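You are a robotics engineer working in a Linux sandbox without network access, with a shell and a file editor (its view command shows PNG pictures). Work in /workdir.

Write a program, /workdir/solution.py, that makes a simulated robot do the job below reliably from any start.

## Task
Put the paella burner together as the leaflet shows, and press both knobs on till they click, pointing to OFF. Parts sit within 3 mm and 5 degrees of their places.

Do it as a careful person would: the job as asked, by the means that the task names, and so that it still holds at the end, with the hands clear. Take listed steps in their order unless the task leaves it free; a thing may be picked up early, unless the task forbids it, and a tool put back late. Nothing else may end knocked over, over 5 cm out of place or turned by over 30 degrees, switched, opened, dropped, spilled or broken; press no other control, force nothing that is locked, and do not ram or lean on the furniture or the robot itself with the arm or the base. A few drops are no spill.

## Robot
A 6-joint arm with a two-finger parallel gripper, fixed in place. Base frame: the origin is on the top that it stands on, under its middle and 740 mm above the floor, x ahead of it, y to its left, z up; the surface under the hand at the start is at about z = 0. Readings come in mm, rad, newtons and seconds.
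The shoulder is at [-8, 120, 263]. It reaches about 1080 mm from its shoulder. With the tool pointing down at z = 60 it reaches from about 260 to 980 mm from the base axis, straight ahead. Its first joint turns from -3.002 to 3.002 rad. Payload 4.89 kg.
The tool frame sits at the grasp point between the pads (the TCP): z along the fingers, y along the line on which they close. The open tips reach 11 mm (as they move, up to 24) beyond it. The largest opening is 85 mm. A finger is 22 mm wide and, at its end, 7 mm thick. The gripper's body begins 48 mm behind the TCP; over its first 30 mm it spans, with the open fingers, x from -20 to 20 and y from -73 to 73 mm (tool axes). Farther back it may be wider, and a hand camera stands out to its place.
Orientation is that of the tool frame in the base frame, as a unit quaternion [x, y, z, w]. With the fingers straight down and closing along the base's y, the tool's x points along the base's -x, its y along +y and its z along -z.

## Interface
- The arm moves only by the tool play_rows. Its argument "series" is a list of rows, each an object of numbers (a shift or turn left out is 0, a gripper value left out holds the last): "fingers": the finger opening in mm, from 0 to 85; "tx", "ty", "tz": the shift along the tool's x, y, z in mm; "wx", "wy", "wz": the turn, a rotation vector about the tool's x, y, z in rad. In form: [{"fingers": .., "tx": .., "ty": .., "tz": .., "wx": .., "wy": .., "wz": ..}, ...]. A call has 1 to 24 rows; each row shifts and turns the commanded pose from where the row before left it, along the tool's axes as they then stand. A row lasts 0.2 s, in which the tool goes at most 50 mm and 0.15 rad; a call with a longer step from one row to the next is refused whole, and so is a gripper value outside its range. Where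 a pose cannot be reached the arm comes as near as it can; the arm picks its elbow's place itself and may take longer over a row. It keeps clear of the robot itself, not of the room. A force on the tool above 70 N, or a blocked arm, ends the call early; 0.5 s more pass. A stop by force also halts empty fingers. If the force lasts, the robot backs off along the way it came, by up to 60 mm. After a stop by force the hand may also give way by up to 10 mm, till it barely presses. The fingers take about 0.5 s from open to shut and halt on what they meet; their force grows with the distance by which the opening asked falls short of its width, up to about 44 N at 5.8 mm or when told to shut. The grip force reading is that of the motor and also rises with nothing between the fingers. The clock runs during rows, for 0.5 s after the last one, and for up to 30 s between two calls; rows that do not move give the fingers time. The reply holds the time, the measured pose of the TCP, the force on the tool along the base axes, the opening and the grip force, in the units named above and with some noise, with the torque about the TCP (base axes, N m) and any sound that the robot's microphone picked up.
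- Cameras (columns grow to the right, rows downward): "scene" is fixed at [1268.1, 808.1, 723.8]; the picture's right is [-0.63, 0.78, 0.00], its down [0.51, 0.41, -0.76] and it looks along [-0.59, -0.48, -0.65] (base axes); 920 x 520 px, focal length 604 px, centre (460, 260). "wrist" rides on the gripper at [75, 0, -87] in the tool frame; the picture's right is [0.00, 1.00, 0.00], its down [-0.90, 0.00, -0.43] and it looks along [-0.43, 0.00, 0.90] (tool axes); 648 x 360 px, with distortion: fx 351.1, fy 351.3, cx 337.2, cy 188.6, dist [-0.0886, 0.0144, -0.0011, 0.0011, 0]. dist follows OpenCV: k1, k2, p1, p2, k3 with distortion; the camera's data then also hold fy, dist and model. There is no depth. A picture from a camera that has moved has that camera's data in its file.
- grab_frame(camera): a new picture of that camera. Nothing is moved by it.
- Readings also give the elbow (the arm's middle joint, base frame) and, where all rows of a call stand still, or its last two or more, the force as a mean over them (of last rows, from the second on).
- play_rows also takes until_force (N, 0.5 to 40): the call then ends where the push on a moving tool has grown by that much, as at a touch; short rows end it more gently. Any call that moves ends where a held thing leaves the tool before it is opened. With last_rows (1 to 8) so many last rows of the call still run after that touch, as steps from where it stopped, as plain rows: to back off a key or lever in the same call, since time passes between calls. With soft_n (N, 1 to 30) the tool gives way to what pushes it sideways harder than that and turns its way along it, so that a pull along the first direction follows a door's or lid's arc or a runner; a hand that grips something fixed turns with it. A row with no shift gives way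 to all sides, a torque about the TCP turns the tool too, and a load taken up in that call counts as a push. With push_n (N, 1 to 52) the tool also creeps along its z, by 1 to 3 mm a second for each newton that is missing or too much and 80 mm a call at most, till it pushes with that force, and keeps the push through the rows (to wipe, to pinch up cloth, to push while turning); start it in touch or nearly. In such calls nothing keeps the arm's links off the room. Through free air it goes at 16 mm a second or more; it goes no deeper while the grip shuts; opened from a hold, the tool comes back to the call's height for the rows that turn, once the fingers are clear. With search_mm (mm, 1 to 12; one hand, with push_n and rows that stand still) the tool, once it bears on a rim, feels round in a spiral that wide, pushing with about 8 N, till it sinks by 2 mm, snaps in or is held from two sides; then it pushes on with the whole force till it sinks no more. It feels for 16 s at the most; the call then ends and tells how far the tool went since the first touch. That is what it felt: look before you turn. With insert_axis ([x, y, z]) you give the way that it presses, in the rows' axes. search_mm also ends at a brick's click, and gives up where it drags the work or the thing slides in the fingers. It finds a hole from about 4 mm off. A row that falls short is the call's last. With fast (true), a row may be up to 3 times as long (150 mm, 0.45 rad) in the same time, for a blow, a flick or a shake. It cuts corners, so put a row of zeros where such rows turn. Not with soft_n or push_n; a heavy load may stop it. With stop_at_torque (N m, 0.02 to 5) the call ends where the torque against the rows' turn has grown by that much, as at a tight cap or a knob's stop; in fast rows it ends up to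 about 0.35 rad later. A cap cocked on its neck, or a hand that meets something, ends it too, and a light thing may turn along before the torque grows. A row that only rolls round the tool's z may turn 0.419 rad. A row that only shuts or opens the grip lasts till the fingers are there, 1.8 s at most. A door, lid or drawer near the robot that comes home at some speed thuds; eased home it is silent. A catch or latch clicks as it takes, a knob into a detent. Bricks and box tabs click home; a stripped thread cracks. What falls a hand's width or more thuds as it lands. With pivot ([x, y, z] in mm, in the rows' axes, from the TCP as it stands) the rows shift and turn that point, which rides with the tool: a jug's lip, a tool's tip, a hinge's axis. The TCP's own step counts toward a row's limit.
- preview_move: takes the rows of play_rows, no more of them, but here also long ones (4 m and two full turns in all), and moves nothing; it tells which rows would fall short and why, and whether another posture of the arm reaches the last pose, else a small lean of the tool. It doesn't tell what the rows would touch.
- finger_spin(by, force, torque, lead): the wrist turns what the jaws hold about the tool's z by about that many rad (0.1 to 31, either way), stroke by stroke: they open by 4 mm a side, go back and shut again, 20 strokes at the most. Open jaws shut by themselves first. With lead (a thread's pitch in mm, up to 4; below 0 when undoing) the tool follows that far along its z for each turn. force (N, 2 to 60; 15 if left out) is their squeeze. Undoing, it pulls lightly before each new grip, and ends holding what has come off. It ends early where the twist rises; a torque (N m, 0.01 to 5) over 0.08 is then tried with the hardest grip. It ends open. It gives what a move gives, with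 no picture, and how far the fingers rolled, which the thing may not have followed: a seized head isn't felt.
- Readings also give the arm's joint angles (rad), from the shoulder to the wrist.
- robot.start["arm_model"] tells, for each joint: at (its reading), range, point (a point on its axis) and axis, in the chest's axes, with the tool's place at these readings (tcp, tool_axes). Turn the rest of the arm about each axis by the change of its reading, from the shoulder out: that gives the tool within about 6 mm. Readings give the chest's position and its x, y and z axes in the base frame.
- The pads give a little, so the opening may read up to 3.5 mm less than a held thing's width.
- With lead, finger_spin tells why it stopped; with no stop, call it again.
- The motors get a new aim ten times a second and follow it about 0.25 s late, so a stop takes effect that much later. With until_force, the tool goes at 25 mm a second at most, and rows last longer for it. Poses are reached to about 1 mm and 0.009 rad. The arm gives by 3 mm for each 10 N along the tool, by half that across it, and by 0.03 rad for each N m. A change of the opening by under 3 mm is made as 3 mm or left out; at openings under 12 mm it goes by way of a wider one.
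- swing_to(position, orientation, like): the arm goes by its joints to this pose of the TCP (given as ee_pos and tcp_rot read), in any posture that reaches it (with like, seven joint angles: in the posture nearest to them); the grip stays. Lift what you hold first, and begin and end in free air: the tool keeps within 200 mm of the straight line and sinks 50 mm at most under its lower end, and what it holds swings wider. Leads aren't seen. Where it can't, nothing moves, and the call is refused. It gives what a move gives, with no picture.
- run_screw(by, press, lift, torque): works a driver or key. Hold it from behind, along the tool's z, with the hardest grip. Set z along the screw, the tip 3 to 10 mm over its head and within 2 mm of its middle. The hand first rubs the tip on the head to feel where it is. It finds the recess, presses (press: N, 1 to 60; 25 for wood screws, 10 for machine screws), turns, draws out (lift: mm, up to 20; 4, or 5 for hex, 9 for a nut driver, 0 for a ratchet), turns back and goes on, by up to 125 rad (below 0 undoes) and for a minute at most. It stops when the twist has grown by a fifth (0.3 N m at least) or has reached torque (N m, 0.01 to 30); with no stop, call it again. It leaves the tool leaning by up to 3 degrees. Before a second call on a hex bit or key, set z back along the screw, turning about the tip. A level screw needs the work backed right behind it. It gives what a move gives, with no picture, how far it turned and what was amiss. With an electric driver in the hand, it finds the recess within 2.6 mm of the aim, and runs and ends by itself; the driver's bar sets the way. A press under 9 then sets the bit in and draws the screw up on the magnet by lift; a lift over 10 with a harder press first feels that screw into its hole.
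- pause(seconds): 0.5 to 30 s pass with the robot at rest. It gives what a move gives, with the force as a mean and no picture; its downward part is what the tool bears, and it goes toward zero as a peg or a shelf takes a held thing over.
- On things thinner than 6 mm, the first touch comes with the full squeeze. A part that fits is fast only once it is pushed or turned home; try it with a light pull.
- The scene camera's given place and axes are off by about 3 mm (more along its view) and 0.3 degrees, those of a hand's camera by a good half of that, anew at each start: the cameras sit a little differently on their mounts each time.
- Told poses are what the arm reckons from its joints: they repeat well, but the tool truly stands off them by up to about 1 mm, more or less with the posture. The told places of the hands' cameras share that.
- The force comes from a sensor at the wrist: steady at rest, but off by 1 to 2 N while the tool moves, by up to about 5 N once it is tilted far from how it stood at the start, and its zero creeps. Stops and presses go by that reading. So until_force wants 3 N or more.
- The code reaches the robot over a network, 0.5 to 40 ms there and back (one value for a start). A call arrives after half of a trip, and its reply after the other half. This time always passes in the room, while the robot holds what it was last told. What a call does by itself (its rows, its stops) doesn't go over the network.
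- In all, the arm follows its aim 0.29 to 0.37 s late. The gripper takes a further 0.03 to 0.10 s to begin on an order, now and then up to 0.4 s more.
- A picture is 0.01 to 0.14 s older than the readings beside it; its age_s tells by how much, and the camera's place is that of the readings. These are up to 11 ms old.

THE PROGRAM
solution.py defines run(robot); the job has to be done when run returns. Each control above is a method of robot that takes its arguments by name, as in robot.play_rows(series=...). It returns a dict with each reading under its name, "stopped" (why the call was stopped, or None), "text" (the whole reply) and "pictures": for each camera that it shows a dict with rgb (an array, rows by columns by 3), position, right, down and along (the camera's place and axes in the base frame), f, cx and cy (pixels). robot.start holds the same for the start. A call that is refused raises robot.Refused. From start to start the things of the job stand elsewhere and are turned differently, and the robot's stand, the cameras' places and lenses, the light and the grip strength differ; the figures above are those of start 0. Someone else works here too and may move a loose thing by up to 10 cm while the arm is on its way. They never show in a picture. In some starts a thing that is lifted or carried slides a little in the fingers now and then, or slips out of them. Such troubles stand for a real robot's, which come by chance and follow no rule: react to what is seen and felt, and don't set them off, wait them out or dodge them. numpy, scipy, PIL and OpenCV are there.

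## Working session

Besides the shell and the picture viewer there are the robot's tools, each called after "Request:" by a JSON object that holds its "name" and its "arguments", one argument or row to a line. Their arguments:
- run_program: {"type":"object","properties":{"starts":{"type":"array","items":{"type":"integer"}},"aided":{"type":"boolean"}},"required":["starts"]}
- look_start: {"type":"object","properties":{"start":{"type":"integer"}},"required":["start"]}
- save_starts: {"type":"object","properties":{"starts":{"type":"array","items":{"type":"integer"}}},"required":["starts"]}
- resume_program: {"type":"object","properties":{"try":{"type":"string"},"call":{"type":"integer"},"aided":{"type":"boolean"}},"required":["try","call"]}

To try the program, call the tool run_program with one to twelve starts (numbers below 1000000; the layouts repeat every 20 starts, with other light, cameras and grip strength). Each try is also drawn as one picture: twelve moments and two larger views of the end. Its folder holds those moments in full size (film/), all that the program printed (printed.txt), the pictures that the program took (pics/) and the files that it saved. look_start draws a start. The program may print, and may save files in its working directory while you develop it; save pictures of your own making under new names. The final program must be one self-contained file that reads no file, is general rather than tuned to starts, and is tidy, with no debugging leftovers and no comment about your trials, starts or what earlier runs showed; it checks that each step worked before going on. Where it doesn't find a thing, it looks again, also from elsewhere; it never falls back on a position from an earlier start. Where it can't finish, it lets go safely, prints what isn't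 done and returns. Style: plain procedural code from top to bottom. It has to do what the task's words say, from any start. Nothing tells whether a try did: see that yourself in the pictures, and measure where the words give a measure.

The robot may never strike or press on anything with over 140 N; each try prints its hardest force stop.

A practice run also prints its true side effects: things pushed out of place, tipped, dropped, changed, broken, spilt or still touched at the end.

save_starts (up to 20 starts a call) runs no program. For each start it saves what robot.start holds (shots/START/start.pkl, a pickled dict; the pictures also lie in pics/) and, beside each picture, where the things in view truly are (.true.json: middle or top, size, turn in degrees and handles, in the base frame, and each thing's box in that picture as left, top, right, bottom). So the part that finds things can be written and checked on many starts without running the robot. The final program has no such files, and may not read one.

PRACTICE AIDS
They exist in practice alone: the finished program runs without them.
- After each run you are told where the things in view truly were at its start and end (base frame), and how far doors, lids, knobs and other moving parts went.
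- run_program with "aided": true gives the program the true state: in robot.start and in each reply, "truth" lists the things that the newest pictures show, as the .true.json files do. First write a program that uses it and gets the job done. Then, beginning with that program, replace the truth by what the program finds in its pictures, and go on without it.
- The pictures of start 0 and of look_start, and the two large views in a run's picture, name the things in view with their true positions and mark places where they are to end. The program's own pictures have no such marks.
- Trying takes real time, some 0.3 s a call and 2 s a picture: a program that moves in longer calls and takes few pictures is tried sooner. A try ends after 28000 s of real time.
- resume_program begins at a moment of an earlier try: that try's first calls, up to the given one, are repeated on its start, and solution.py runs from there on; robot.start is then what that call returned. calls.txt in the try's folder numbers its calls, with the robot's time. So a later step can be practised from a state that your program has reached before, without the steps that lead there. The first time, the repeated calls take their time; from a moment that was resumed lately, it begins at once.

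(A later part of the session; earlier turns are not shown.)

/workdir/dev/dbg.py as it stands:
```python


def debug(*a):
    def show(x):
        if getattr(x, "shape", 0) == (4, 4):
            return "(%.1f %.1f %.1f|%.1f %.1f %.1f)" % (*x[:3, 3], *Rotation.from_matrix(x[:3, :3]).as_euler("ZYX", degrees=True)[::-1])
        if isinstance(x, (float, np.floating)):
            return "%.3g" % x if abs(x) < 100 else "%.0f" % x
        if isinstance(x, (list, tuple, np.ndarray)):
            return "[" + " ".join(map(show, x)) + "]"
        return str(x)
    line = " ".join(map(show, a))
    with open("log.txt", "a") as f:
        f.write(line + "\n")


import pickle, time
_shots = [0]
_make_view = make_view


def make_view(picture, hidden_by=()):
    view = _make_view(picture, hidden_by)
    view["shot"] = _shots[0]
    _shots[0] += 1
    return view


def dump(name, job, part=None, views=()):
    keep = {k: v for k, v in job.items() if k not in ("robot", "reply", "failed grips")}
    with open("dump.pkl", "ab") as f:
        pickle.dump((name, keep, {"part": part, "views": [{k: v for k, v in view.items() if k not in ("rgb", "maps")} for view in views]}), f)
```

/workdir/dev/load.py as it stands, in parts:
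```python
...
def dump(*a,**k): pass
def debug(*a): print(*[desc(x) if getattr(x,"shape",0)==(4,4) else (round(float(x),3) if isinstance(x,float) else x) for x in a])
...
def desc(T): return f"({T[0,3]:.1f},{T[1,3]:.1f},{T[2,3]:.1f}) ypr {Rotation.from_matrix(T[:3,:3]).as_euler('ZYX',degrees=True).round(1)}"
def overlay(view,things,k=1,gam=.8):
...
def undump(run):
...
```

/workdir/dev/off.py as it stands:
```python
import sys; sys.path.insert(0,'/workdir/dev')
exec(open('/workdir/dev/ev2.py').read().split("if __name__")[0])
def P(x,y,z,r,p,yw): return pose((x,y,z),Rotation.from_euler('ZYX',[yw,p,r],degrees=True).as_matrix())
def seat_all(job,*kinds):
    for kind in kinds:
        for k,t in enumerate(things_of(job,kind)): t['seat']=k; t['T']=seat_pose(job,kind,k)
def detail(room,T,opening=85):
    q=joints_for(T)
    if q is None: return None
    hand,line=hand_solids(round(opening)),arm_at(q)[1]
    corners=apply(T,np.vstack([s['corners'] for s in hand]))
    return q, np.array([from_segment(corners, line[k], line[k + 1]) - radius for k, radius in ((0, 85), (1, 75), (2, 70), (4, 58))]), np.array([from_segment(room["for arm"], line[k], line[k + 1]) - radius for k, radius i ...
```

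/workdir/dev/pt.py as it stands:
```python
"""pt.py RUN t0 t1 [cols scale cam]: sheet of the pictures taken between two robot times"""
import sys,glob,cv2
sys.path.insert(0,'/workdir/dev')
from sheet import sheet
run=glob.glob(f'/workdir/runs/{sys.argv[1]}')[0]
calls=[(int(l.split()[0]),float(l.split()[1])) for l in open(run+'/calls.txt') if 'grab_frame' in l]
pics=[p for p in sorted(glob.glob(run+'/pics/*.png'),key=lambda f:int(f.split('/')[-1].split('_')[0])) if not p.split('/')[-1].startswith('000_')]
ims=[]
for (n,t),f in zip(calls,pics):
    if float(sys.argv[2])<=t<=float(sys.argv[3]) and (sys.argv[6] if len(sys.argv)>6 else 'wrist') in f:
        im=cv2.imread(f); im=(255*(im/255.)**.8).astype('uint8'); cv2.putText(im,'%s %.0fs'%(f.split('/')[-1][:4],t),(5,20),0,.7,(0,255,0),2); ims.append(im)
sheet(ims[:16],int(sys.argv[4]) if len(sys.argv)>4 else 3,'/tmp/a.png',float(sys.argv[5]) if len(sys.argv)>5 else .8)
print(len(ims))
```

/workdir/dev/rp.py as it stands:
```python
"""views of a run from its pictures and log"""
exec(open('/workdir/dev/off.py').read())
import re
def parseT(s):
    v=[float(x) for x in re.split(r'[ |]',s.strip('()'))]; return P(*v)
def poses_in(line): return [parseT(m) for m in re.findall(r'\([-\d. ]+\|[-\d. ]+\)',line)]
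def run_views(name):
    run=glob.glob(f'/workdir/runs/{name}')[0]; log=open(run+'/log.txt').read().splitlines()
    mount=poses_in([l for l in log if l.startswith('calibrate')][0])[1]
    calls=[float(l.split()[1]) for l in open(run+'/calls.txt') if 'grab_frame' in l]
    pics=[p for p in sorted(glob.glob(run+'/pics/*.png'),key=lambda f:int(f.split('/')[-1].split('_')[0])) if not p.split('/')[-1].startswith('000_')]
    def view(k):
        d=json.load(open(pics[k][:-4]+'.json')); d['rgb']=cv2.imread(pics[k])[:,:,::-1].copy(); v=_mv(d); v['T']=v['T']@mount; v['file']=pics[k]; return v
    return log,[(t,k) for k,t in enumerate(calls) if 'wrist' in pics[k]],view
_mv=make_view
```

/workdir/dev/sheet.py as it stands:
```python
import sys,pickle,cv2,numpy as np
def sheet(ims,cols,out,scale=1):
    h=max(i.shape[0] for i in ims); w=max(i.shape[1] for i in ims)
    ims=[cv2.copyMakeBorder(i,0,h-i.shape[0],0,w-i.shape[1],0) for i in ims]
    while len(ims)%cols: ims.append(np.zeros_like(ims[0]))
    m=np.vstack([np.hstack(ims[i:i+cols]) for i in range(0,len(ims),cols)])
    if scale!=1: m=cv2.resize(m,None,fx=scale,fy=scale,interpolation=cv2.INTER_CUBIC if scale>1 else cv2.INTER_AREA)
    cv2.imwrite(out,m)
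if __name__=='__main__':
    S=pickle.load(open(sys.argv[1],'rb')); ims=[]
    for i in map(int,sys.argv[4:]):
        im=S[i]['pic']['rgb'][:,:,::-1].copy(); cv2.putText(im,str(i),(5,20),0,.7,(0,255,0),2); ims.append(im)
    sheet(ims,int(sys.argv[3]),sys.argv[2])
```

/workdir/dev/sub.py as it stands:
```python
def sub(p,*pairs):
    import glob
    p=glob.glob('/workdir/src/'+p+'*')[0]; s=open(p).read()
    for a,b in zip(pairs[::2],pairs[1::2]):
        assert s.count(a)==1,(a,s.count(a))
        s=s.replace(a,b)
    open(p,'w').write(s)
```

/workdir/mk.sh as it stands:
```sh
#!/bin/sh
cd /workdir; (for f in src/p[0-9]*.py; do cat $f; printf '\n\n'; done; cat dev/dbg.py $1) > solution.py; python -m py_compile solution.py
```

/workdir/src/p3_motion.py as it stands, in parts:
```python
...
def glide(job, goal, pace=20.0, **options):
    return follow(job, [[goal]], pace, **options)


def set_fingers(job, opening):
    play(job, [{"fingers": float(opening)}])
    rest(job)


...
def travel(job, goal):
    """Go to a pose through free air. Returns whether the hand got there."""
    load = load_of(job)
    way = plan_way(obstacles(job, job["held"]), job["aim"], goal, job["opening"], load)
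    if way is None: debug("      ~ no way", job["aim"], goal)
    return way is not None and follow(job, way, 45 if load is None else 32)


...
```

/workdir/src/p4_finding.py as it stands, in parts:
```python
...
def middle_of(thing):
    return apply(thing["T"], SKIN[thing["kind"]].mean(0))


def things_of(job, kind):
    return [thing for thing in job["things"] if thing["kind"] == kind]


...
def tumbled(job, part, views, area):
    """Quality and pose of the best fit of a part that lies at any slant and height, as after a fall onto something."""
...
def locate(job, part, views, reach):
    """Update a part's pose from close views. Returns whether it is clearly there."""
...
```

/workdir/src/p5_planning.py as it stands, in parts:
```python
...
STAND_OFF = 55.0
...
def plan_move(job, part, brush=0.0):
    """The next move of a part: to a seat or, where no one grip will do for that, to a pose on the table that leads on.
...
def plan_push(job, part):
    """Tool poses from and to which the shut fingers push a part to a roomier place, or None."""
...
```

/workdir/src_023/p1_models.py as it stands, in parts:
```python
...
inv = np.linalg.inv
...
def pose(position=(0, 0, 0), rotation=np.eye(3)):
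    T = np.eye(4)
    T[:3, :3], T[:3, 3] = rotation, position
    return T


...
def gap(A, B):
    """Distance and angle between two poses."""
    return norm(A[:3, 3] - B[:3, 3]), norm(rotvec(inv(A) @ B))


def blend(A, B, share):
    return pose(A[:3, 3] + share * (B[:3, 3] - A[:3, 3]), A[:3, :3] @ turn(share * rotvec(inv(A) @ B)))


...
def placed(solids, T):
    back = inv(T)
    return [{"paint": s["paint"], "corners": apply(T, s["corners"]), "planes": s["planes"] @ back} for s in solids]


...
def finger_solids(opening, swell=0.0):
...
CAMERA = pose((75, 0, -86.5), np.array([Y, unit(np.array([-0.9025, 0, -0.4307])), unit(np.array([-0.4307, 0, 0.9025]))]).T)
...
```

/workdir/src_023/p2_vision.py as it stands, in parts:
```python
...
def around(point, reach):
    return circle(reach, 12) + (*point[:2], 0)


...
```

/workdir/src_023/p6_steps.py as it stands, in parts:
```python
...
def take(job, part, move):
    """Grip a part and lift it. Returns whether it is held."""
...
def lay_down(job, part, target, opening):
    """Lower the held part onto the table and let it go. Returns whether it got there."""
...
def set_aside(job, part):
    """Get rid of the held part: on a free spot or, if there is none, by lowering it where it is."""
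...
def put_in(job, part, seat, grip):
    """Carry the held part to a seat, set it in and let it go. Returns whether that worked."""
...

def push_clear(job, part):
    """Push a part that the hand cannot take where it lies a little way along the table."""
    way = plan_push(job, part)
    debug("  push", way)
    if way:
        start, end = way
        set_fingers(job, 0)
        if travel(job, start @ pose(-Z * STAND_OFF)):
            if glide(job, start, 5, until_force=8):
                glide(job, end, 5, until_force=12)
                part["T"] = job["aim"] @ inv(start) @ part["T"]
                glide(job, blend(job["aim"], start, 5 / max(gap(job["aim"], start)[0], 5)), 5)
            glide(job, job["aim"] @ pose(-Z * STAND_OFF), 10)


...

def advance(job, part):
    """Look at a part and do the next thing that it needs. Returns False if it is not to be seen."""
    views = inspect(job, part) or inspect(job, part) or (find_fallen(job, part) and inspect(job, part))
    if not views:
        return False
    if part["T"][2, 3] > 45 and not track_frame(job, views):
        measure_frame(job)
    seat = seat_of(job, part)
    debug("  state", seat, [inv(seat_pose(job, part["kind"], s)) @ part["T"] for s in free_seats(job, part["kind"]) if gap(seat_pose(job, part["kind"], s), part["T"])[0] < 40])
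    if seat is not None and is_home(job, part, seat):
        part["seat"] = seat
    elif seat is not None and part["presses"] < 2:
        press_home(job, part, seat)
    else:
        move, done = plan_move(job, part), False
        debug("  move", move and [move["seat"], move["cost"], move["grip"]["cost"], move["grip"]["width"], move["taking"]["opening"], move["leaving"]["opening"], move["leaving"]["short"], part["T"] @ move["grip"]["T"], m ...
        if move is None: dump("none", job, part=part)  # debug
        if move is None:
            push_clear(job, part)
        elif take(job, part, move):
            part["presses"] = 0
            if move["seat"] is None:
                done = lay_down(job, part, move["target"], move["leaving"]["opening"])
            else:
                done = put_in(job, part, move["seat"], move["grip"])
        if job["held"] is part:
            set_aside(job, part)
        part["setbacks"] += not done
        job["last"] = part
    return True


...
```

```bash
cd /workdir && export OMP_NUM_THREADS=1 OPENBLAS_NUM_THREADS=1 && python - <<'E'
exec(open('dev/sub.py').read())
sub('p6','''def push_clear(job, part):
    """Push a part that the hand cannot take where it lies a little way along the table."""
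    way = plan_push(job, part)
    debug("  push", way)
    if way:
        start, end = way
        set_fingers(job, 0)
        if travel(job, start @ pose(-Z * STAND_OFF)):
            if glide(job, start, 5, until_force=8):
                glide(job, end, 5, until_force=12)
                part["T"] = job["aim"] @ inv(start) @ part["T"]
                glide(job, blend(job["aim"], start, 5 / max(gap(job["aim"], start)[0], 5)), 5)
            glide(job, job["aim"] @ pose(-Z * STAND_OFF), 10)
''','''def push_clear(job, part, start, end):
    """Push a part that the hand cannot take where it lies a little way along the table."""
    set_fingers(job, 0)
    if travel(job, start @ pose(-Z * STAND_OFF)):
        if glide(job, start, 5, until_force=8):
            glide(job, end, 5, until_force=12)
            part["T"] = job["aim"] @ inv(start) @ part["T"]
            glide(job, blend(job["aim"], start, 5 / max(gap(job["aim"], start)[0], 5)), 5)
        glide(job, job["aim"] @ pose(-Z * STAND_OFF), 10)
''',
'''        move, done = plan_move(job, part), False
        debug("  move", move and [move["seat"], move["cost"], move["grip"]["cost"], move["grip"]["width"], move["taking"]["opening"], move["leaving"]["opening"], move["leaving"]["short"], part["T"] @ move["grip"]["T"], move["target"]])
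        if move is None: dump("none", job, part=part)  # debug
        if move is None:
            push_clear(job, part)
        elif take(job, part, move):
            part["presses"] = 0
            if move["seat"] is None:
                done = lay_down(job, part, move["target"], move["leaving"]["opening"])
            else:
                done = put_in(job, part, move["seat"], move["grip"])
        if job["held"] is part:
            set_aside(job, part)
        part["setbacks"] += not done
        job["last"] = part
''','''        part["setbacks"] += not move_part(job, part)
        job["last"] = part
''',
'''def advance(job, part):''','''def move_part(job, part):
    """Take a part to a seat or a better place; one that is hemmed in is pushed free. Returns whether it got on."""
    move, done = plan_move(job, part), False
    if move is None: dump("none", job, part=part)  # debug
    push = None if move else plan_push(job, part)
    if not move: debug("  push", push)
    if push:
        push_clear(job, part, *push)
        return False
    move = move or plan_move(job, part, brush=3)
    debug("  move", move and [move["seat"], move["cost"], move["grip"]["cost"], move["grip"]["width"], move["taking"]["opening"], move["leaving"]["opening"], move["leaving"]["short"], part["T"] @ move["grip"]["T"], move["target"]])
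    if move and take(job, part, move):
        part["presses"] = 0
        if move["seat"] is None:
            done = lay_down(job, part, move["target"], move["leaving"]["opening"])
        else:
            done = put_in(job, part, move["seat"], move["grip"])
    if job["held"] is part:
        set_aside(job, part)
    return done


def advance(job, part):''')
E
./mk.sh && cat > dev/g3.py <<'E'
exec(open('/workdir/dev/mc.py').read().split("if __name__")[0])
def show(m): return m and [m['seat'],round(m['cost'],1),round(m['grip']['cost'],1),m['grip']['width'],m['taking']['opening']]
for run in ('023_start32','023_start24'):
    d=[x for x in undump(run) if x[0]=='none']
    for k in (1,len(d)//2,-1):
        job,part=d[k][1],d[k][2]['part']; job['failed grips']=[]; t0=time.time()
        print(run,desc(part['T']),show(plan_move(job,part)),show(plan_move(job,part,3)),time.time()-t0)
E
python dev/g3.py
```

```text
023_start32 (235.1,427.7,7.1) ypr [-64.2   0.6 -87.6] None [None, np.float64(32.1), np.float64(7.8), 15.8, 23.8] 12.57567048072815
023_start32 (235.5,428.8,7.9) ypr [-62.9   2.9 -89.9] [None, np.float64(33.5), np.float64(7.8), 15.8, 23.8] [None, np.float64(24.2), np.float64(2.3), 16, 24] 21.572875499725342
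023_start32 (235.2,428.7,8.1) ypr [-62.9   2.8 -89.8] [None, np.float64(33.4), np.float64(7.8), 15.8, 23.8] [None, np.float64(24.0), np.float64(2.3), 16, 24] 20.44099497795105
023_start24 (329.2,294.3,-22.6) ypr [133.6   3.5   0.8] None None 0.1234743595123291
023_start24 (306.7,278.6,20.2) ypr [133.6   2.5 114.1] None [None, np.float64(43.0), np.float64(4.8), 16, 32] 19.028899669647217
023_start24 (306.5,278.5,20.3) ypr [133.5   2.3 114.1] None [None, np.float64(43.0), np.float64(4.8), 16, 32] 17.81727957725525
```

```bash
cd /workdir && export OMP_NUM_THREADS=1 OPENBLAS_NUM_THREADS=1 && ls runs/023_start32/pics | sed -n 30,50p | tr '\n' ' '; cat dev/tumb.py | head -30; cat runs/023_start32/pics/162_wrist.json
```

```text
043_wrist.png 046_wrist.json 046_wrist.png 050_wrist.json 050_wrist.png 053_wrist.json 053_wrist.png 054_scene.json 054_scene.png 059_wrist.json 059_wrist.png 063_wrist.json 063_wrist.png 069_wrist.json 069_wrist.png 080_wrist.json 080_wrist.png 081_scene.json 081_scene.png 085_wrist.json 085_wrist.png exec(open('/workdir/dev/rp.py').read())
for name,kind,t0,where in (('019_start10','knob',713,(365,217,82)),('019_start6','support',551,(411,121,20))):
    log,ts,view=run_views(name)
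    job=true_job(int(name.split('start')[1]),1); job['frame']['T']=poses_in([l for l in log if l.startswith('calibrate')][0])[0]; seat_all(job,'small ring','large ring')
    if kind=='knob': seat_all(job,'support')
    vs=[view(k) for t,k in ts if t>t0 and (kind=='support' or t<float(sys.argv[1]))]
    def ok(v): 
        px=project(v,np.array([where],float)); return in_picture(v,px,60)[0] and px[0,1]<230
    vs=sorted([v for v in vs if ok(v)],key=lambda v:norm(v['T'][:3,3]-where))
    pick=[]
    for v in vs:
        if all(norm(unit(v['T'][:3,3]-where)-unit(p['T'][:3,3]-where))>.3 for p in pick): pick.append(v)
    pick=pick[:3]; print(name,len(vs),[round(norm(v['T'][:3,3]-where)) for v in pick])
    mount=poses_in([l for l in log if l.startswith('calibrate')][0])[1]
    for v in pick: v['hand']=placed(finger_solids(85,1.2),v['T']@inv(mount)@inv(CAMERA))
    part=min(things_of(job,kind),key=lambda t:norm(t['T'][:3,3]-where))
    t0=time.time(); q,T=tumbled(kind,pick,around(np.array(where)+(30,20,0),150),solids_of(job,[part])); print(q,desc(T),time.time()-t0)
    cv2.imwrite(f'/tmp/tumb_{kind}.png',np.hstack([overlay(v,[(kind,T)],1) for v in pick]))
a,b=cv2.imread('/tmp/tumb_knob.png'),cv2.imread('/tmp/tumb_support.png'); w=max(a.shape[1],b.shape[1])
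cv2.imwrite('/tmp/a.png',np.vstack([np.pad(x,((0,0),(0,w-x.shape[1]),(0,0))) for x in (a,b)]))
{"position": [307.3, 419.0, 241.2], "right": [0.0048, -1.0, 0.0037], "down": [-0.937, -0.0032, 0.3492], "along": [-0.3492, -0.0051, -0.937], "f": 351.1, "cx": 337.2, "cy": 188.6, "fy": 351.3, "dist": [-0.0886, 0.0144, -0.0011, 0.0011, 0], "model": "radial", "age_s": 0.027}
```

```bash
cd /workdir && export OMP_NUM_THREADS=1 OPENBLAS_NUM_THREADS=1 && cat dev/rp.py; cat > dev/g4.py <<'E'
exec(open('/workdir/dev/rp.py').read())
log,ts,view=run_views('023_start32')
d=[x for x in undump('023_start32') if x[0]=='none']
job,part=d[0][1],d[0][2]['part']
vs=[view(k) for t,k in ts if 236<t<244]
for v in vs: v['hand']=placed(finger_solids(85,1.2),v['T']@inv(job['mount'])@inv(CAMERA))
locate(job,part,vs[:1],160); locate(job,part,vs,90)
t0=time.time(); q,T=tumbled(job,part,vs,around(middle_of(part),150)); print(q,desc(T),time.time()-t0)
E
python dev/g4.py
```

```text
"""views of a run from its pictures and log"""
exec(open('/workdir/dev/off.py').read())
import re
def parseT(s):
    v=[float(x) for x in re.split(r'[ |]',s.strip('()'))]; return P(*v)
def poses_in(line): return [parseT(m) for m in re.findall(r'\([-\d. ]+\|[-\d. ]+\)',line)]
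def run_views(name):
    run=glob.glob(f'/workdir/runs/{name}')[0]; log=open(run+'/log.txt').read().splitlines()
    mount=poses_in([l for l in log if l.startswith('calibrate')][0])[1]
    calls=[float(l.split()[1]) for l in open(run+'/calls.txt') if 'grab_frame' in l]
    pics=[p for p in sorted(glob.glob(run+'/pics/*.png'),key=lambda f:int(f.split('/')[-1].split('_')[0])) if not p.split('/')[-1].startswith('000_')]
    def view(k):
        d=json.load(open(pics[k][:-4]+'.json')); d['rgb']=cv2.imread(pics[k])[:,:,::-1].copy(); v=_mv(d); v['T']=v['T']@mount; v['file']=pics[k]; return v
    return log,[(t,k) for k,t in enumerate(calls) if 'wrist' in pics[k]],view
_mv=make_view
0.5608685667675971 (235.9,427.6,8.3) ypr [-63.2  -2.7 -89.3] 14.833470582962036
```

```bash
cd /workdir && export OMP_NUM_THREADS=1 OPENBLAS_NUM_THREADS=1 && cat > dev/g4.py <<'E'
exec(open('/workdir/dev/rp.py').read())
def debug(*a): print(*[desc(x) if getattr(x,"shape",0)==(4,4) else (round(float(x),3) if isinstance(x,float) else x) for x in a])
log,ts,view=run_views('023_start32')
d=[x for x in undump('023_start32') if x[0]=='none']
job,part=d[0][1],d[0][2]['part']
vs=[view(k) for t,k in ts if 236<t<244]
for v in vs: v['hand']=placed(finger_solids(85,1.2),v['T']@inv(job['mount'])@inv(CAMERA))
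locate(job,part,vs[:1],160); locate(job,part,vs,90)
ims=[overlay(v,[('support',part['T']),('holder',things_of(job,'holder')[0]['T'])],3,.6) for v in vs]
cv2.imwrite('/tmp/a.png',np.hstack([ims[0][100:700,800:1400],ims[1][0:600,800:1400]]))
E
python dev/g4.py
```

```text
  locate support 1 0.534 (239.9,426.5,27.3) ypr [-62.9  11.5 -72.8]
    settled 0.786 0.786 (-0.1,0.2,-0.1) ypr [-0.3 -0.1  0. ]
  locate support 2 0.786 (235.5,428.5,7.6) ypr [-62.8   2.9 -90. ]
```

View /tmp/a.png

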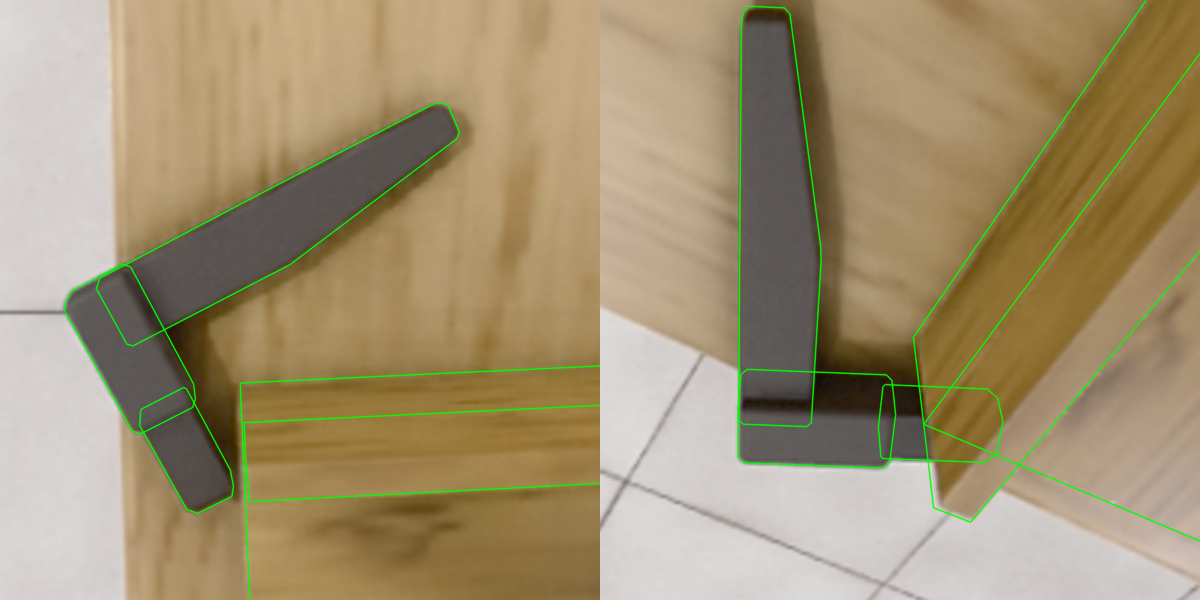

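Request:
{"name": "run_program", "arguments": {
  "starts": [52,40,41,42,44,46,47,48,49,53,55,56]
}}

```text
start 52: the program ran to its end; ended at 709 s after 454 calls; force stops 0; side effects: none; picture: runs/024_start52/film.png
truly, at the start (base frame, mm): burner frame middle [561.0, 216.0, 43.0], turned -179.0 degrees; small burner ring middle [243.0, 162.0, 20.0], turned -141.0 degrees; large burner ring middle [922.0, 201.0, 20.0], turned -113.0 degrees; pan support middle [256.0, 396.0, 6.0], turned 117.0 degrees; pan support middle [126.0, 371.0, 6.0], turned -132.0 degrees; pan support middle [203.0, 296.0, 35.0], turned -177.0 degrees; gas knob middle [386.0, 353.0, 12.0], turned -130.0 degrees; gas knob middle [483.0, 415.0, 12.0], turned 11.0 degrees; leaflet middle [621.0, -108.0, 133.0], turned 180.0 degrees
truly, at the end (base frame, mm): burner frame middle [561.0, 217.0, 43.0], turned -179.0 degrees; small burner ring middle [641.0, 217.0, 76.0], turned -179.0 degrees; large burner ring middle [641.0, 218.0, 76.0], turned -179.0 degrees; pan support middle [695.0, 314.0, 89.0], turned 61.0 degrees; pan support middle [530.0, 216.0, 89.0], turned -179.0 degrees; pan support middle [697.0, 122.0, 89.0], turned -59.0 degrees; gas knob middle [441.0, 185.0, 80.0], turned -179.0 degrees; gas knob middle [441.0, 245.0, 80.0], turned -179.0 degrees; leaflet middle [621.0, -108.0, 133.0], turned 180.0 degrees
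The burner is assembled.

start 40: the program ran to its end; ended at 673 s after 413 calls; force stops 0; side effects: none; picture: runs/024_start40/film.png
truly, at the start (base frame, mm): burner frame middle [618.0, 294.0, 43.0], turned -92.0 degrees; small burner ring middle [213.0, 118.0, 20.0], turned -165.0 degrees; large burner ring middle [946.0, 212.0, 20.0], turned -158.0 degrees; pan support middle [38.0, 359.0, 7.0], turned -13.0 degrees; pan support middle [411.0, 272.0, 6.0], turned -91.0 degrees; pan support middle [223.0, 320.0, 35.0], turned 180.0 degrees; gas knob middle [313.0, 238.0, 12.0], turned 13.0 degrees; gas knob middle [344.0, 394.0, 12.0], turned -118.0 degrees; leaflet middle [542.0, -71.0, 133.0], turned -175.0 degrees; support holder middle [215.0, 365.0, 27.0], turned 180.0 degrees
truly, at the end (base frame, mm): burner frame middle [618.0, 294.0, 43.0], turned -92.0 degrees; small burner ring middle [621.0, 374.0, 76.0], turned -93.0 degrees; large burner ring middle [621.0, 374.0, 76.0], turned -92.0 degrees; pan support middle [527.0, 433.0, 89.0], turned 148.0 degrees; pan support middle [617.0, 263.0, 89.0], turned -92.0 degrees; pan support middle [719.0, 426.0, 89.0], turned 28.0 degrees; gas knob middle [584.0, 175.0, 80.0], turned -92.0 degrees; gas knob middle [644.0, 173.0, 80.0], turned -92.0 degrees; leaflet middle [542.0, -71.0, 133.0], turned -175.0 degrees; support holder middle [215.0, 365.0, 27.0], turned -180.0 degrees
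The burner is assembled.

start 41: the program ran to its end; ended at 674 s after 412 calls; force stops 0; side effects: none; picture: runs/024_start41/film.png
truly, at the start (base frame, mm): burner frame middle [524.0, 212.0, 43.0], turned 175.0 degrees; small burner ring middle [229.0, 111.0, 20.0], turned -178.0 degrees; large burner ring middle [902.0, 266.0, 20.0], turned -143.0 degrees; pan support middle [223.0, 360.0, 35.0], turned -180.0 degrees; pan support middle [68.0, 379.0, 7.0], turned 1.0 degrees; pan support middle [71.0, 249.0, 6.0], turned 85.0 degrees; gas knob middle [678.0, 412.0, 12.0], turned -160.0 degrees; gas knob middle [302.0, 407.0, 12.0], turned -94.0 degrees; leaflet middle [468.0, -104.0, 133.0], turned -172.0 degrees; support holder middle [215.0, 315.0, 27.0], turned -180.0 degrees
truly, at the end (base frame, mm): burner frame middle [524.0, 211.0, 43.0], turned 175.0 degrees; small burner ring middle [603.0, 204.0, 76.0], turned 175.0 degrees; large burner ring middle [604.0, 204.0, 76.0], turned 175.0 degrees; pan support middle [650.0, 104.0, 89.0], turned -65.0 degrees; pan support middle [667.0, 295.0, 89.0], turned 55.0 degrees; pan support middle [493.0, 215.0, 89.0], turned 175.0 degrees; gas knob middle [407.0, 252.0, 80.0], turned 175.0 degrees; gas knob middle [401.0, 193.0, 80.0], turned 175.0 degrees; leaflet middle [468.0, -104.0, 133.0], turned -172.0 degrees; support holder middle [215.0, 315.0, 27.0], turned 180.0 degrees
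The burner is assembled.

start 42: the program ran to its end; ended at 771 s after 474 calls; force stops 1, the hardest at 70 N; side effects: none; picture: runs/024_start42/film.png
truly, at the start (base frame, mm): burner frame middle [527.0, 199.0, 43.0], turned 177.0 degrees; small burner ring middle [226.0, 142.0, 20.0], turned -160.0 degrees; large burner ring middle [909.0, 219.0, 20.0], turned 120.0 degrees; pan support middle [60.0, 337.0, 6.0], turned 137.0 degrees; pan support middle [269.0, 399.0, 7.0], turned 169.0 degrees; pan support middle [247.0, 269.0, 35.0], turned -178.0 degrees; gas knob middle [598.0, 392.0, 12.0], turned -58.0 degrees; gas knob middle [348.0, 389.0, 12.0], turned 132.0 degrees; leaflet middle [494.0, -105.0, 133.0], turned -169.0 degrees
truly, at the end (base frame, mm): burner frame middle [527.0, 199.0, 43.0], turned 177.0 degrees; small burner ring middle [606.0, 194.0, 76.0], turned 177.0 degrees; large burner ring middle [606.0, 195.0, 76.0], turned 177.0 degrees; pan support middle [667.0, 287.0, 89.0], turned 57.0 degrees; pan support middle [496.0, 201.0, 89.0], turned 177.0 degrees; pan support middle [656.0, 95.0, 89.0], turned -63.0 degrees; gas knob middle [408.0, 236.0, 80.0], turned 177.0 degrees; gas knob middle [405.0, 176.0, 80.0], turned 177.0 degrees; leaflet middle [508.0, -139.0, 133.0], turned -161.0 degrees
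The burner is assembled.

start 44: the program ran to its end; ended at 654 s after 407 calls; force stops 0; side effects: none; picture: runs/024_start44/film.png
truly, at the start (base frame, mm): burner frame middle [548.0, 212.0, 43.0], turned -176.0 degrees; small burner ring middle [270.0, 128.0, 20.0], turned -165.0 degrees; large burner ring middle [891.0, 198.0, 20.0], turned -176.0 degrees; pan support middle [220.0, 413.0, 6.0], turned 152.0 degrees; pan support middle [223.0, 315.0, 35.0], turned 180.0 degrees; pan support middle [119.0, 207.0, 6.0], turned -117.0 degrees; gas knob middle [320.0, 280.0, 12.0], turned -111.0 degrees; gas knob middle [602.0, 412.0, 12.0], turned -167.0 degrees; leaflet middle [528.0, -79.0, 133.0], turned -176.0 degrees
truly, at the end (base frame, mm): burner frame middle [548.0, 212.0, 43.0], turned -176.0 degrees; small burner ring middle [628.0, 217.0, 76.0], turned -176.0 degrees; large burner ring middle [628.0, 218.0, 76.0], turned -176.0 degrees; pan support middle [676.0, 317.0, 89.0], turned 64.0 degrees; pan support middle [517.0, 209.0, 89.0], turned -176.0 degrees; pan support middle [689.0, 126.0, 89.0], turned -56.0 degrees; gas knob middle [426.0, 233.0, 80.0], turned -176.0 degrees; gas knob middle [430.0, 173.0, 80.0], turned -176.0 degrees; leaflet middle [528.0, -79.0, 133.0], turned -176.0 degrees
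The burner is assembled.

start 46: the program ran to its end; ended at 801 s after 473 calls; force stops 0; side effects: none; picture: runs/024_start46/film.png
truly, at the start (base frame, mm): burner frame middle [328.0, -383.0, 42.0], turned 90.0 degrees; small burner ring middle [228.0, -99.0, 20.0], turned 122.0 degrees; large burner ring middle [306.0, -819.0, 20.0], turned 132.0 degrees; pan support middle [474.0, 60.0, 6.0], turned 79.0 degrees; pan support middle [406.0, 30.0, 6.0], turned 96.0 degrees; pan support middle [362.0, 6.0, 6.0], turned 137.0 degrees; gas knob middle [361.0, -166.0, 12.0], turned -137.0 degrees; gas knob middle [493.0, -152.0, 12.0], turned 113.0 degrees; leaflet middle [-2.0, -471.0, 133.0], turned 94.0 degrees; support holder middle [415.0, -65.0, 27.0], turned 90.0 degrees
truly, at the end (base frame, mm): burner frame middle [328.0, -383.0, 42.0], turned 90.0 degrees; small burner ring middle [328.0, -463.0, 76.0], turned 90.0 degrees; large burner ring middle [328.0, -463.0, 76.0], turned 90.0 degrees; pan support middle [423.0, -519.0, 89.0], turned -30.0 degrees; pan support middle [231.0, -517.0, 89.0], turned -150.0 degrees; pan support middle [329.0, -352.0, 89.0], turned 90.0 degrees; gas knob middle [299.0, -263.0, 80.0], turned 90.0 degrees; gas knob middle [359.0, -263.0, 80.0], turned 89.0 degrees; leaflet middle [-2.0, -471.0, 133.0], turned 94.0 degrees; support holder middle [415.0, -65.0, 27.0], turned 90.0 degrees
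The burner is assembled.

start 47: the simulator could not run this start; take another

start 48: the program ran to its end; ended at 635 s after 391 calls; force stops 0; side effects: none; picture: runs/024_start48/film.png
truly, at the start (base frame, mm): burner frame middle [515.0, 285.0, 43.0], turned 180.0 degrees; small burner ring middle [220.0, 182.0, 20.0], turned -148.0 degrees; large burner ring middle [873.0, 281.0, 20.0], turned -128.0 degrees; pan support middle [251.0, 418.0, 34.0], turned 138.0 degrees; pan support middle [99.0, 340.0, 7.0], turned -24.0 degrees; pan support middle [240.0, 320.0, 35.0], turned -178.0 degrees; gas knob middle [485.0, 481.0, 12.0], turned -46.0 degrees; gas knob middle [61.0, 420.0, 12.0], turned -94.0 degrees; support holder middle [230.0, 364.0, 27.0], turned -178.0 degrees
truly, at the end (base frame, mm): burner frame middle [515.0, 285.0, 43.0], turned 180.0 degrees; small burner ring middle [595.0, 285.0, 76.0], turned 180.0 degrees; large burner ring middle [595.0, 285.0, 76.0], turned 180.0 degrees; pan support middle [484.0, 285.0, 89.0], turned 180.0 degrees; pan support middle [650.0, 381.0, 89.0], turned 60.0 degrees; pan support middle [651.0, 189.0, 89.0], turned -60.0 degrees; gas knob middle [395.0, 315.0, 80.0], turned 180.0 degrees; gas knob middle [395.0, 255.0, 80.0], turned -180.0 degrees; support holder middle [230.0, 364.0, 27.0], turned -178.0 degrees
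The burner is assembled.

start 49: the program ran to its end; ended at 598 s after 374 calls; force stops 0; side effects: none; picture: runs/024_start49/film.png
truly, at the start (base frame, mm): burner frame middle [553.0, 216.0, 43.0], turned 176.0 degrees; small burner ring middle [271.0, 142.0, 20.0], turned -147.0 degrees; large burner ring middle [975.0, 194.0, 20.0], turned 22.0 degrees; pan support middle [85.0, 373.0, 6.0], turned 162.0 degrees; pan support middle [229.0, 316.0, 35.0], turned 177.0 degrees; pan support middle [339.0, 405.0, 6.0], turned 0.0 degrees; gas knob middle [495.0, 408.0, 12.0], turned -94.0 degrees; gas knob middle [423.0, 419.0, 12.0], turned 87.0 degrees; leaflet middle [497.0, -61.0, 133.0], turned 180.0 degrees
truly, at the end (base frame, mm): burner frame middle [553.0, 216.0, 43.0], turned 176.0 degrees; small burner ring middle [633.0, 211.0, 76.0], turned 176.0 degrees; large burner ring middle [633.0, 211.0, 76.0], turned 177.0 degrees; pan support middle [695.0, 303.0, 89.0], turned 56.0 degrees; pan support middle [522.0, 218.0, 89.0], turned 176.0 degrees; pan support middle [682.0, 111.0, 89.0], turned -64.0 degrees; gas knob middle [435.0, 254.0, 80.0], turned 176.0 degrees; gas knob middle [431.0, 194.0, 80.0], turned 177.0 degrees; leaflet middle [497.0, -61.0, 133.0], turned 180.0 degrees
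The burner is assembled.

start 53: the program ran to its end; ended at 613 s after 389 calls; force stops 0; side effects: none; picture: runs/024_start53/film.png
truly, at the start (base frame, mm): burner frame middle [535.0, 260.0, 43.0], turned 178.0 degrees; small burner ring middle [252.0, 109.0, 20.0], turned -124.0 degrees; large burner ring middle [899.0, 218.0, 20.0], turned 152.0 degrees; pan support middle [193.0, 395.0, 6.0], turned 149.0 degrees; pan support middle [223.0, 315.0, 35.0], turned 180.0 degrees; pan support middle [66.0, 233.0, 7.0], turned -26.0 degrees; gas knob middle [323.0, 371.0, 12.0], turned 153.0 degrees; gas knob middle [85.0, 322.0, 12.0], turned -125.0 degrees; support holder middle [215.0, 315.0, 27.0], turned -180.0 degrees
truly, at the end (base frame, mm): burner frame middle [535.0, 260.0, 43.0], turned 178.0 degrees; small burner ring middle [615.0, 256.0, 76.0], turned 178.0 degrees; large burner ring middle [614.0, 257.0, 76.0], turned 177.0 degrees; pan support middle [665.0, 158.0, 89.0], turned -62.0 degrees; pan support middle [504.0, 261.0, 89.0], turned 178.0 degrees; pan support middle [674.0, 350.0, 89.0], turned 58.0 degrees; gas knob middle [413.0, 235.0, 80.0], turned 178.0 degrees; gas knob middle [416.0, 295.0, 80.0], turned 178.0 degrees; support holder middle [215.0, 315.0, 27.0], turned 180.0 degrees
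The burner is assembled.

start 55: the program ran to its end; ended at 725 s after 439 calls; force stops 0; side effects: none; picture: runs/024_start55/film.png
truly, at the start (base frame, mm): burner frame middle [333.0, -462.0, 42.0], turned 90.0 degrees; small burner ring middle [235.0, -99.0, 20.0], turned 104.0 degrees; large burner ring middle [214.0, -824.0, 20.0], turned 99.0 degrees; pan support middle [437.0, -194.0, 6.0], turned -52.0 degrees; pan support middle [389.0, 19.0, 6.0], turned -3.0 degrees; pan support middle [497.0, -176.0, 6.0], turned -18.0 degrees; gas knob middle [519.0, -382.0, 12.0], turned -133.0 degrees; gas knob middle [486.0, 35.0, 12.0], turned 160.0 degrees; support holder middle [414.0, -115.0, 27.0], turned 90.0 degrees
truly, at the end (base frame, mm): burner frame middle [333.0, -462.0, 42.0], turned 90.0 degrees; small burner ring middle [334.0, -542.0, 76.0], turned 90.0 degrees; large burner ring middle [334.0, -541.0, 76.0], turned 90.0 degrees; pan support middle [333.0, -431.0, 89.0], turned 90.0 degrees; pan support middle [429.0, -597.0, 89.0], turned -30.0 degrees; pan support middle [237.0, -597.0, 89.0], turned -150.0 degrees; gas knob middle [302.0, -342.0, 80.0], turned 91.0 degrees; gas knob middle [362.0, -341.0, 80.0], turned 90.0 degrees; support holder middle [414.0, -115.0, 27.0], turned 90.0 degrees
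The burner is assembled.

start 56: the program ran to its end; ended at 816 s after 493 calls; force stops 0; side effects: none; picture: runs/024_start56/film.png
truly, at the start (base frame, mm): burner frame middle [309.0, -395.0, 43.0], turned 87.0 degrees; small burner ring middle [200.0, -121.0, 20.0], turned 89.0 degrees; large burner ring middle [314.0, -785.0, 20.0], turned -89.0 degrees; pan support middle [509.0, 27.0, 6.0], turned 69.0 degrees; pan support middle [362.0, 68.0, 7.0], turned -13.0 degrees; pan support middle [364.0, -52.0, 35.0], turned 89.0 degrees; gas knob middle [492.0, -165.0, 12.0], turned 149.0 degrees; gas knob middle [506.0, -323.0, 12.0], turned 137.0 degrees
truly, at the end (base frame, mm): burner frame middle [309.0, -395.0, 43.0], turned 87.0 degrees; small burner ring middle [306.0, -474.0, 76.0], turned 87.0 degrees; large burner ring middle [305.0, -475.0, 76.0], turned 87.0 degrees; pan support middle [206.0, -524.0, 89.0], turned -153.0 degrees; pan support middle [311.0, -364.0, 89.0], turned 87.0 degrees; pan support middle [399.0, -534.0, 89.0], turned -33.0 degrees; gas knob middle [285.0, -273.0, 81.0], turned 87.0 degrees; gas knob middle [345.0, -276.0, 80.0], turned 87.0 degrees
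The burner is assembled.
```

```bash
cd /workdir; ls runs | grep 024; ls runs/024_start47 runs/023_start27 2>&1 | head; grep -n -B12 -A12 "force" runs/024_start42/log.txt | grep -v "changed by as much" | cut -c1-170 | head -90
```

```text
024_start40
024_start41
024_start42
024_start44
024_start46
024_start48
024_start49
024_start52
024_start53
024_start55
024_start56
ls: cannot access 'runs/024_start47': No such file or directory
ls: cannot access 'runs/023_start27': No such file or directory
23-  move [0 5.06 2.98 18 34 34 3 (241.5 194.5 32.0|-179.8 -14.2 169.9) (606.9 193.4 55.5|0.0 0.0 176.8)]
24-  before grip 0 (0.0 0.0 -0.0|0.0 0.0 -0.0)
25-== small ring 97 (226.1 141.2 -0.6|0.1 -0.3 -160.1)
26-  locate small ring 1 0.871 (148.9 155.1 -2.1|2.6 2.4 -1.5)
27-  locate small ring 2 0.755 (149.5 154.0 -1.0|-0.4 0.3 -2.3)
28-  ring turn 0.0415 0.417 (149.5 154.0 -1.0|0.0 -0.5 -127.5)
29-  state None []
30-  move [None 19.6 5 20 36 36 0 (203.8 176.7 38.3|-159.6 0.3 112.5) (369.3 -18.5 -0.5|0.0 0.0 -120.0)]
31-  before grip 0.737 (0.2 -0.1 0.2|0.0 0.0 0.3)
32-  gripped (0.4 -0.9 -0.3|0.0 -0.2 -0.3) 19.6 45
33-    in hand 0.631 0 (-0.2 0.9 -0.2|1.2 -0.1 -0.3) 19.6
34-    in hand 0.565 0 (-0.2 -0.4 -0.8|-0.2 0.1 -0.2) 19.6
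36-  laid (0.4 -0.3 0.2|0.0 0.2 -0.2)
37-== small ring 173 (368.9 -18.7 -0.3|0.0 0.2 -120.2)
38-  locate small ring 1 0.793 (368.8 -17.6 0.5|-0.8 1.6 -120.1)
39-  locate small ring 2 0.793 (368.8 -18.4 -0.4|-0.1 -0.0 -120.2)
40-  ring turn 0.0459 0.34 (368.8 -18.4 -0.4|-0.1 -0.0 -120.2)
41-  state None []
42-  move [0 2.11 0 18 34 34 3 (371.6 -73.3 33.0|179.9 -0.1 -177.2) (606.9 193.4 55.5|0.0 0.0 176.8)]
43-  before grip 0.628 (0.3 0.2 -0.2|-0.0 0.0 0.1)
45-== small ring 200 (368.8 -18.4 -0.4|-0.1 -0.0 -120.2)
46-  locate small ring 1 0.819 (369.1 -19.0 -0.8|1.1 -0.3 -120.2)
47-  locate small ring 2 0.658 (369.0 -19.0 -0.5|-0.4 -0.2 5.0)
48-  ring turn 0.0451 0.278 (369.0 -19.0 -0.5|0.3 -0.2 -120.2)
49-  state None []
50-  move [0 4.1 2 18 34 34 3 (423.8 -19.0 33.2|179.8 0.3 89.8) (606.9 193.4 55.5|0.0 0.0 176.8)]
51-  before grip 0.818 (-0.2 -0.0 0.0|-0.0 -0.1 0.2)
52-  gripped (0.3 -0.1 0.1|-0.1 0.0 0.0) 18.9 45
53-    in hand 0.659 0 (-0.6 0.8 0.5|0.7 0.9 -1.4) 18.9
54-    frame 0.96 (-0.0 0.1 0.0|0.0 0.0 -0.0)
55-    scene 0.977 (0.3 0.0 0.5|0.0 -0.0 0.0)
56-    in hand 0.562 0 (0.9 0.7 -0.4|-0.4 -0.2 -0.1) 18.9
--
87-  locate large ring 1 0.825 (606.9 193.7 55.2|0.1 0.2 176.8)
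88-  locate large ring 2 0.798 (606.9 193.6 55.1|-0.1 0.0 176.8)
89-    frame 0.912 (0.1 0.3 -0.0|0.0 -0.0 -0.0)
90-  state 0 [(0.0 -0.6 -0.5|-0.1 0.0 0.0)]
91-== support 361 (36.0 365.2 6.9|88.8 2.6 -43.3)
92-    settled 0.832 0.837 (0.0 -0.3 0.1|0.6 0.0 0.1)
93-  locate support 1 0.837 (35.9 365.8 7.5|90.0 2.9 -43.4)
94-    settled 0.902 0.897 (-0.0 -0.1 0.0|-0.3 0.1 0.2)
95-  locate support 2 0.897 (35.9 365.9 7.6|90.0 2.9 -43.4)
96-  state None []
97-  move [None 23.7 2 15.8 31.8 31.8 0 (40.5 325.7 25.1|-180.0 2.9 -43.4) (24.9 263.1 7.5|90.0 2.9 90.0)]
98-  before grip 0.949 (-0.0 0.0 -0.3|-0.0 0.1 -0.0)
99:      ~ 398 None the force on the tool passed its limit at 70 N (the readings are from  [-0.6 2.2 3.7]
100-  gripped (0.2 -0.3 -0.7|-0.2 0.1 -0.1) 16.1 44.9
101-    in hand 0.894 0 (0.1 0.5 -0.0|-0.0 -0.4 -0.0) 16.1
102-    in hand 0.905 0 (-1.7 -0.2 -0.0|0.0 -0.2 -0.1) 16.1
104-  laid (0.3 0.5 -0.2|-0.2 -0.2 -0.2)
105-== support 424 (24.7 263.4 7.9|89.8 3.1 89.8)
106-    settled 0.886 0.888 (-0.0 0.0 0.1|1.3 -0.1 -0.1)
107-  locate support 1 0.888 (24.4 262.8 7.6|90.0 2.9 89.8)
108-    settled 0.915 0.916 (-0.0 0.0 0.0|0.3 -0.1 -0.1)
109-  locate support 2 0.916 (24.4 262.9 7.7|90.0 2.9 89.8)
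110-  state None []
111-  move [2 8.22 2 16 32 32 11 (38.9 263.8 26.8|-176.2 -39.9 177.4) (689.0 318.5 84.5|0.0 -0.0 -123.2)]
112-  before grip 0.888 (-0.0 -0.0 0.1|-0.0 -0.0 0.0)
113-  gripped (-0.6 -0.1 -0.8|-0.0 -0.0 0.1) 16.1 45
114-    in hand 0.839 0 (0.9 -1.3 0.0|0.0 0.0 -0.3) 16.1
115-    frame 0.896 (-0.5 0.0 -0.0|0.0 -0.0 0.0)
```

```bash
cd /workdir && export OMP_NUM_THREADS=1 OPENBLAS_NUM_THREADS=1 && sed -n 1,46p runs/024_start42/log.txt | cut -c1-200; python dev/pt.py 024_start42 150 212 3 .66
```

```text
  rice 0.938 (1050.0 -144.0 0.0|0.0 0.0 -160.0)
  find frame 0.919 (604.5 193.3 -0.4|-0.0 0.0 176.7)
calibrate 6 0.913 (606.9 193.4 -0.5|0.0 0.0 176.8) (-2.2 1.3 -1.1|-0.1 0.2 -0.0)
    scene 0.975 (1.7 -1.4 2.3|0.2 0.1 0.0)
  rice 0.889 (1068.0 -162.0 0.0|0.0 0.0 -160.0)
  found large ring 0.818 (908.8 217.7 0.2|-0.2 0.1 2.3)
  found large ring 0.000211 (606.0 189.3 45.3|7.2 3.7 177.0)
  found small ring 0.833 (226.3 141.3 -0.0|-0.1 0.2 -3.6)
  found small ring 0.000405 (604.7 185.5 39.9|5.6 -6.9 176.5)
  found knob 0.871 (598.3 390.9 0.6|0.1 -0.6 -57.4)
  found knob 0.855 (348.6 387.7 0.5|0.3 0.4 132.5)
  found knob 0.577 (306.9 -122.8 16.6|115.9 -2.7 -177.3)
  found support 0.866 (36.0 365.2 6.9|88.8 2.6 -43.3)
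  found support 0.758 (234.0 403.7 24.8|0.3 31.5 -10.7)
  found support 0.616 (208.3 266.3 34.4|0.5 2.5 1.9)
  found support 0.237 (454.7 204.4 79.4|3.7 6.4 -5.4)
  holder 0.419 (236.0 311.0 0.0|0.0 0.0 0.0)
== small ring 63.4 (226.3 141.3 -0.0|-0.1 0.2 -3.6)
  locate small ring 1 0.843 (226.2 141.4 -0.3|0.5 -0.0 -3.5)
  locate small ring 2 0.791 (226.1 141.2 -0.6|-0.2 0.2 -3.5)
  ring turn 0.045 0.384 (226.1 141.2 -0.6|0.1 -0.3 -160.1)
  state None []
  move [0 5.06 2.98 18 34 34 3 (241.5 194.5 32.0|-179.8 -14.2 169.9) (606.9 193.4 55.5|0.0 0.0 176.8)]
  before grip 0 (0.0 0.0 -0.0|0.0 0.0 -0.0)
== small ring 97 (226.1 141.2 -0.6|0.1 -0.3 -160.1)
  locate small ring 1 0.871 (148.9 155.1 -2.1|2.6 2.4 -1.5)
  locate small ring 2 0.755 (149.5 154.0 -1.0|-0.4 0.3 -2.3)
  ring turn 0.0415 0.417 (149.5 154.0 -1.0|0.0 -0.5 -127.5)
  state None []
  move [None 19.6 5 20 36 36 0 (203.8 176.7 38.3|-159.6 0.3 112.5) (369.3 -18.5 -0.5|0.0 0.0 -120.0)]
  before grip 0.737 (0.2 -0.1 0.2|0.0 0.0 0.3)
  gripped (0.4 -0.9 -0.3|0.0 -0.2 -0.3) 19.6 45
    in hand 0.631 0 (-0.2 0.9 -0.2|1.2 -0.1 -0.3) 19.6
    in hand 0.565 0 (-0.2 -0.4 -0.8|-0.2 0.1 -0.2) 19.6
      ~ 168 None stopped in row 11: the force on the tool changed by as much as was ask [-1 -0.6 -1.7]
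  laid (0.4 -0.3 0.2|0.0 0.2 -0.2)
== small ring 173 (368.9 -18.7 -0.3|0.0 0.2 -120.2)
  locate small ring 1 0.793 (368.8 -17.6 0.5|-0.8 1.6 -120.1)
  locate small ring 2 0.793 (368.8 -18.4 -0.4|-0.1 -0.0 -120.2)
  ring turn 0.0459 0.34 (368.8 -18.4 -0.4|-0.1 -0.0 -120.2)
  state None []
  move [0 2.11 0 18 34 34 3 (371.6 -73.3 33.0|179.9 -0.1 -177.2) (606.9 193.4 55.5|0.0 0.0 176.8)]
  before grip 0.628 (0.3 0.2 -0.2|-0.0 0.0 0.1)
      ~ 195 None stopped in row 10: the force on the tool changed by as much as was ask [-0.6 -0.2 -0.3]
== small ring 200 (368.8 -18.4 -0.4|-0.1 -0.0 -120.2)
  locate small ring 1 0.819 (369.1 -19.0 -0.8|1.1 -0.3 -120.2)
6
```

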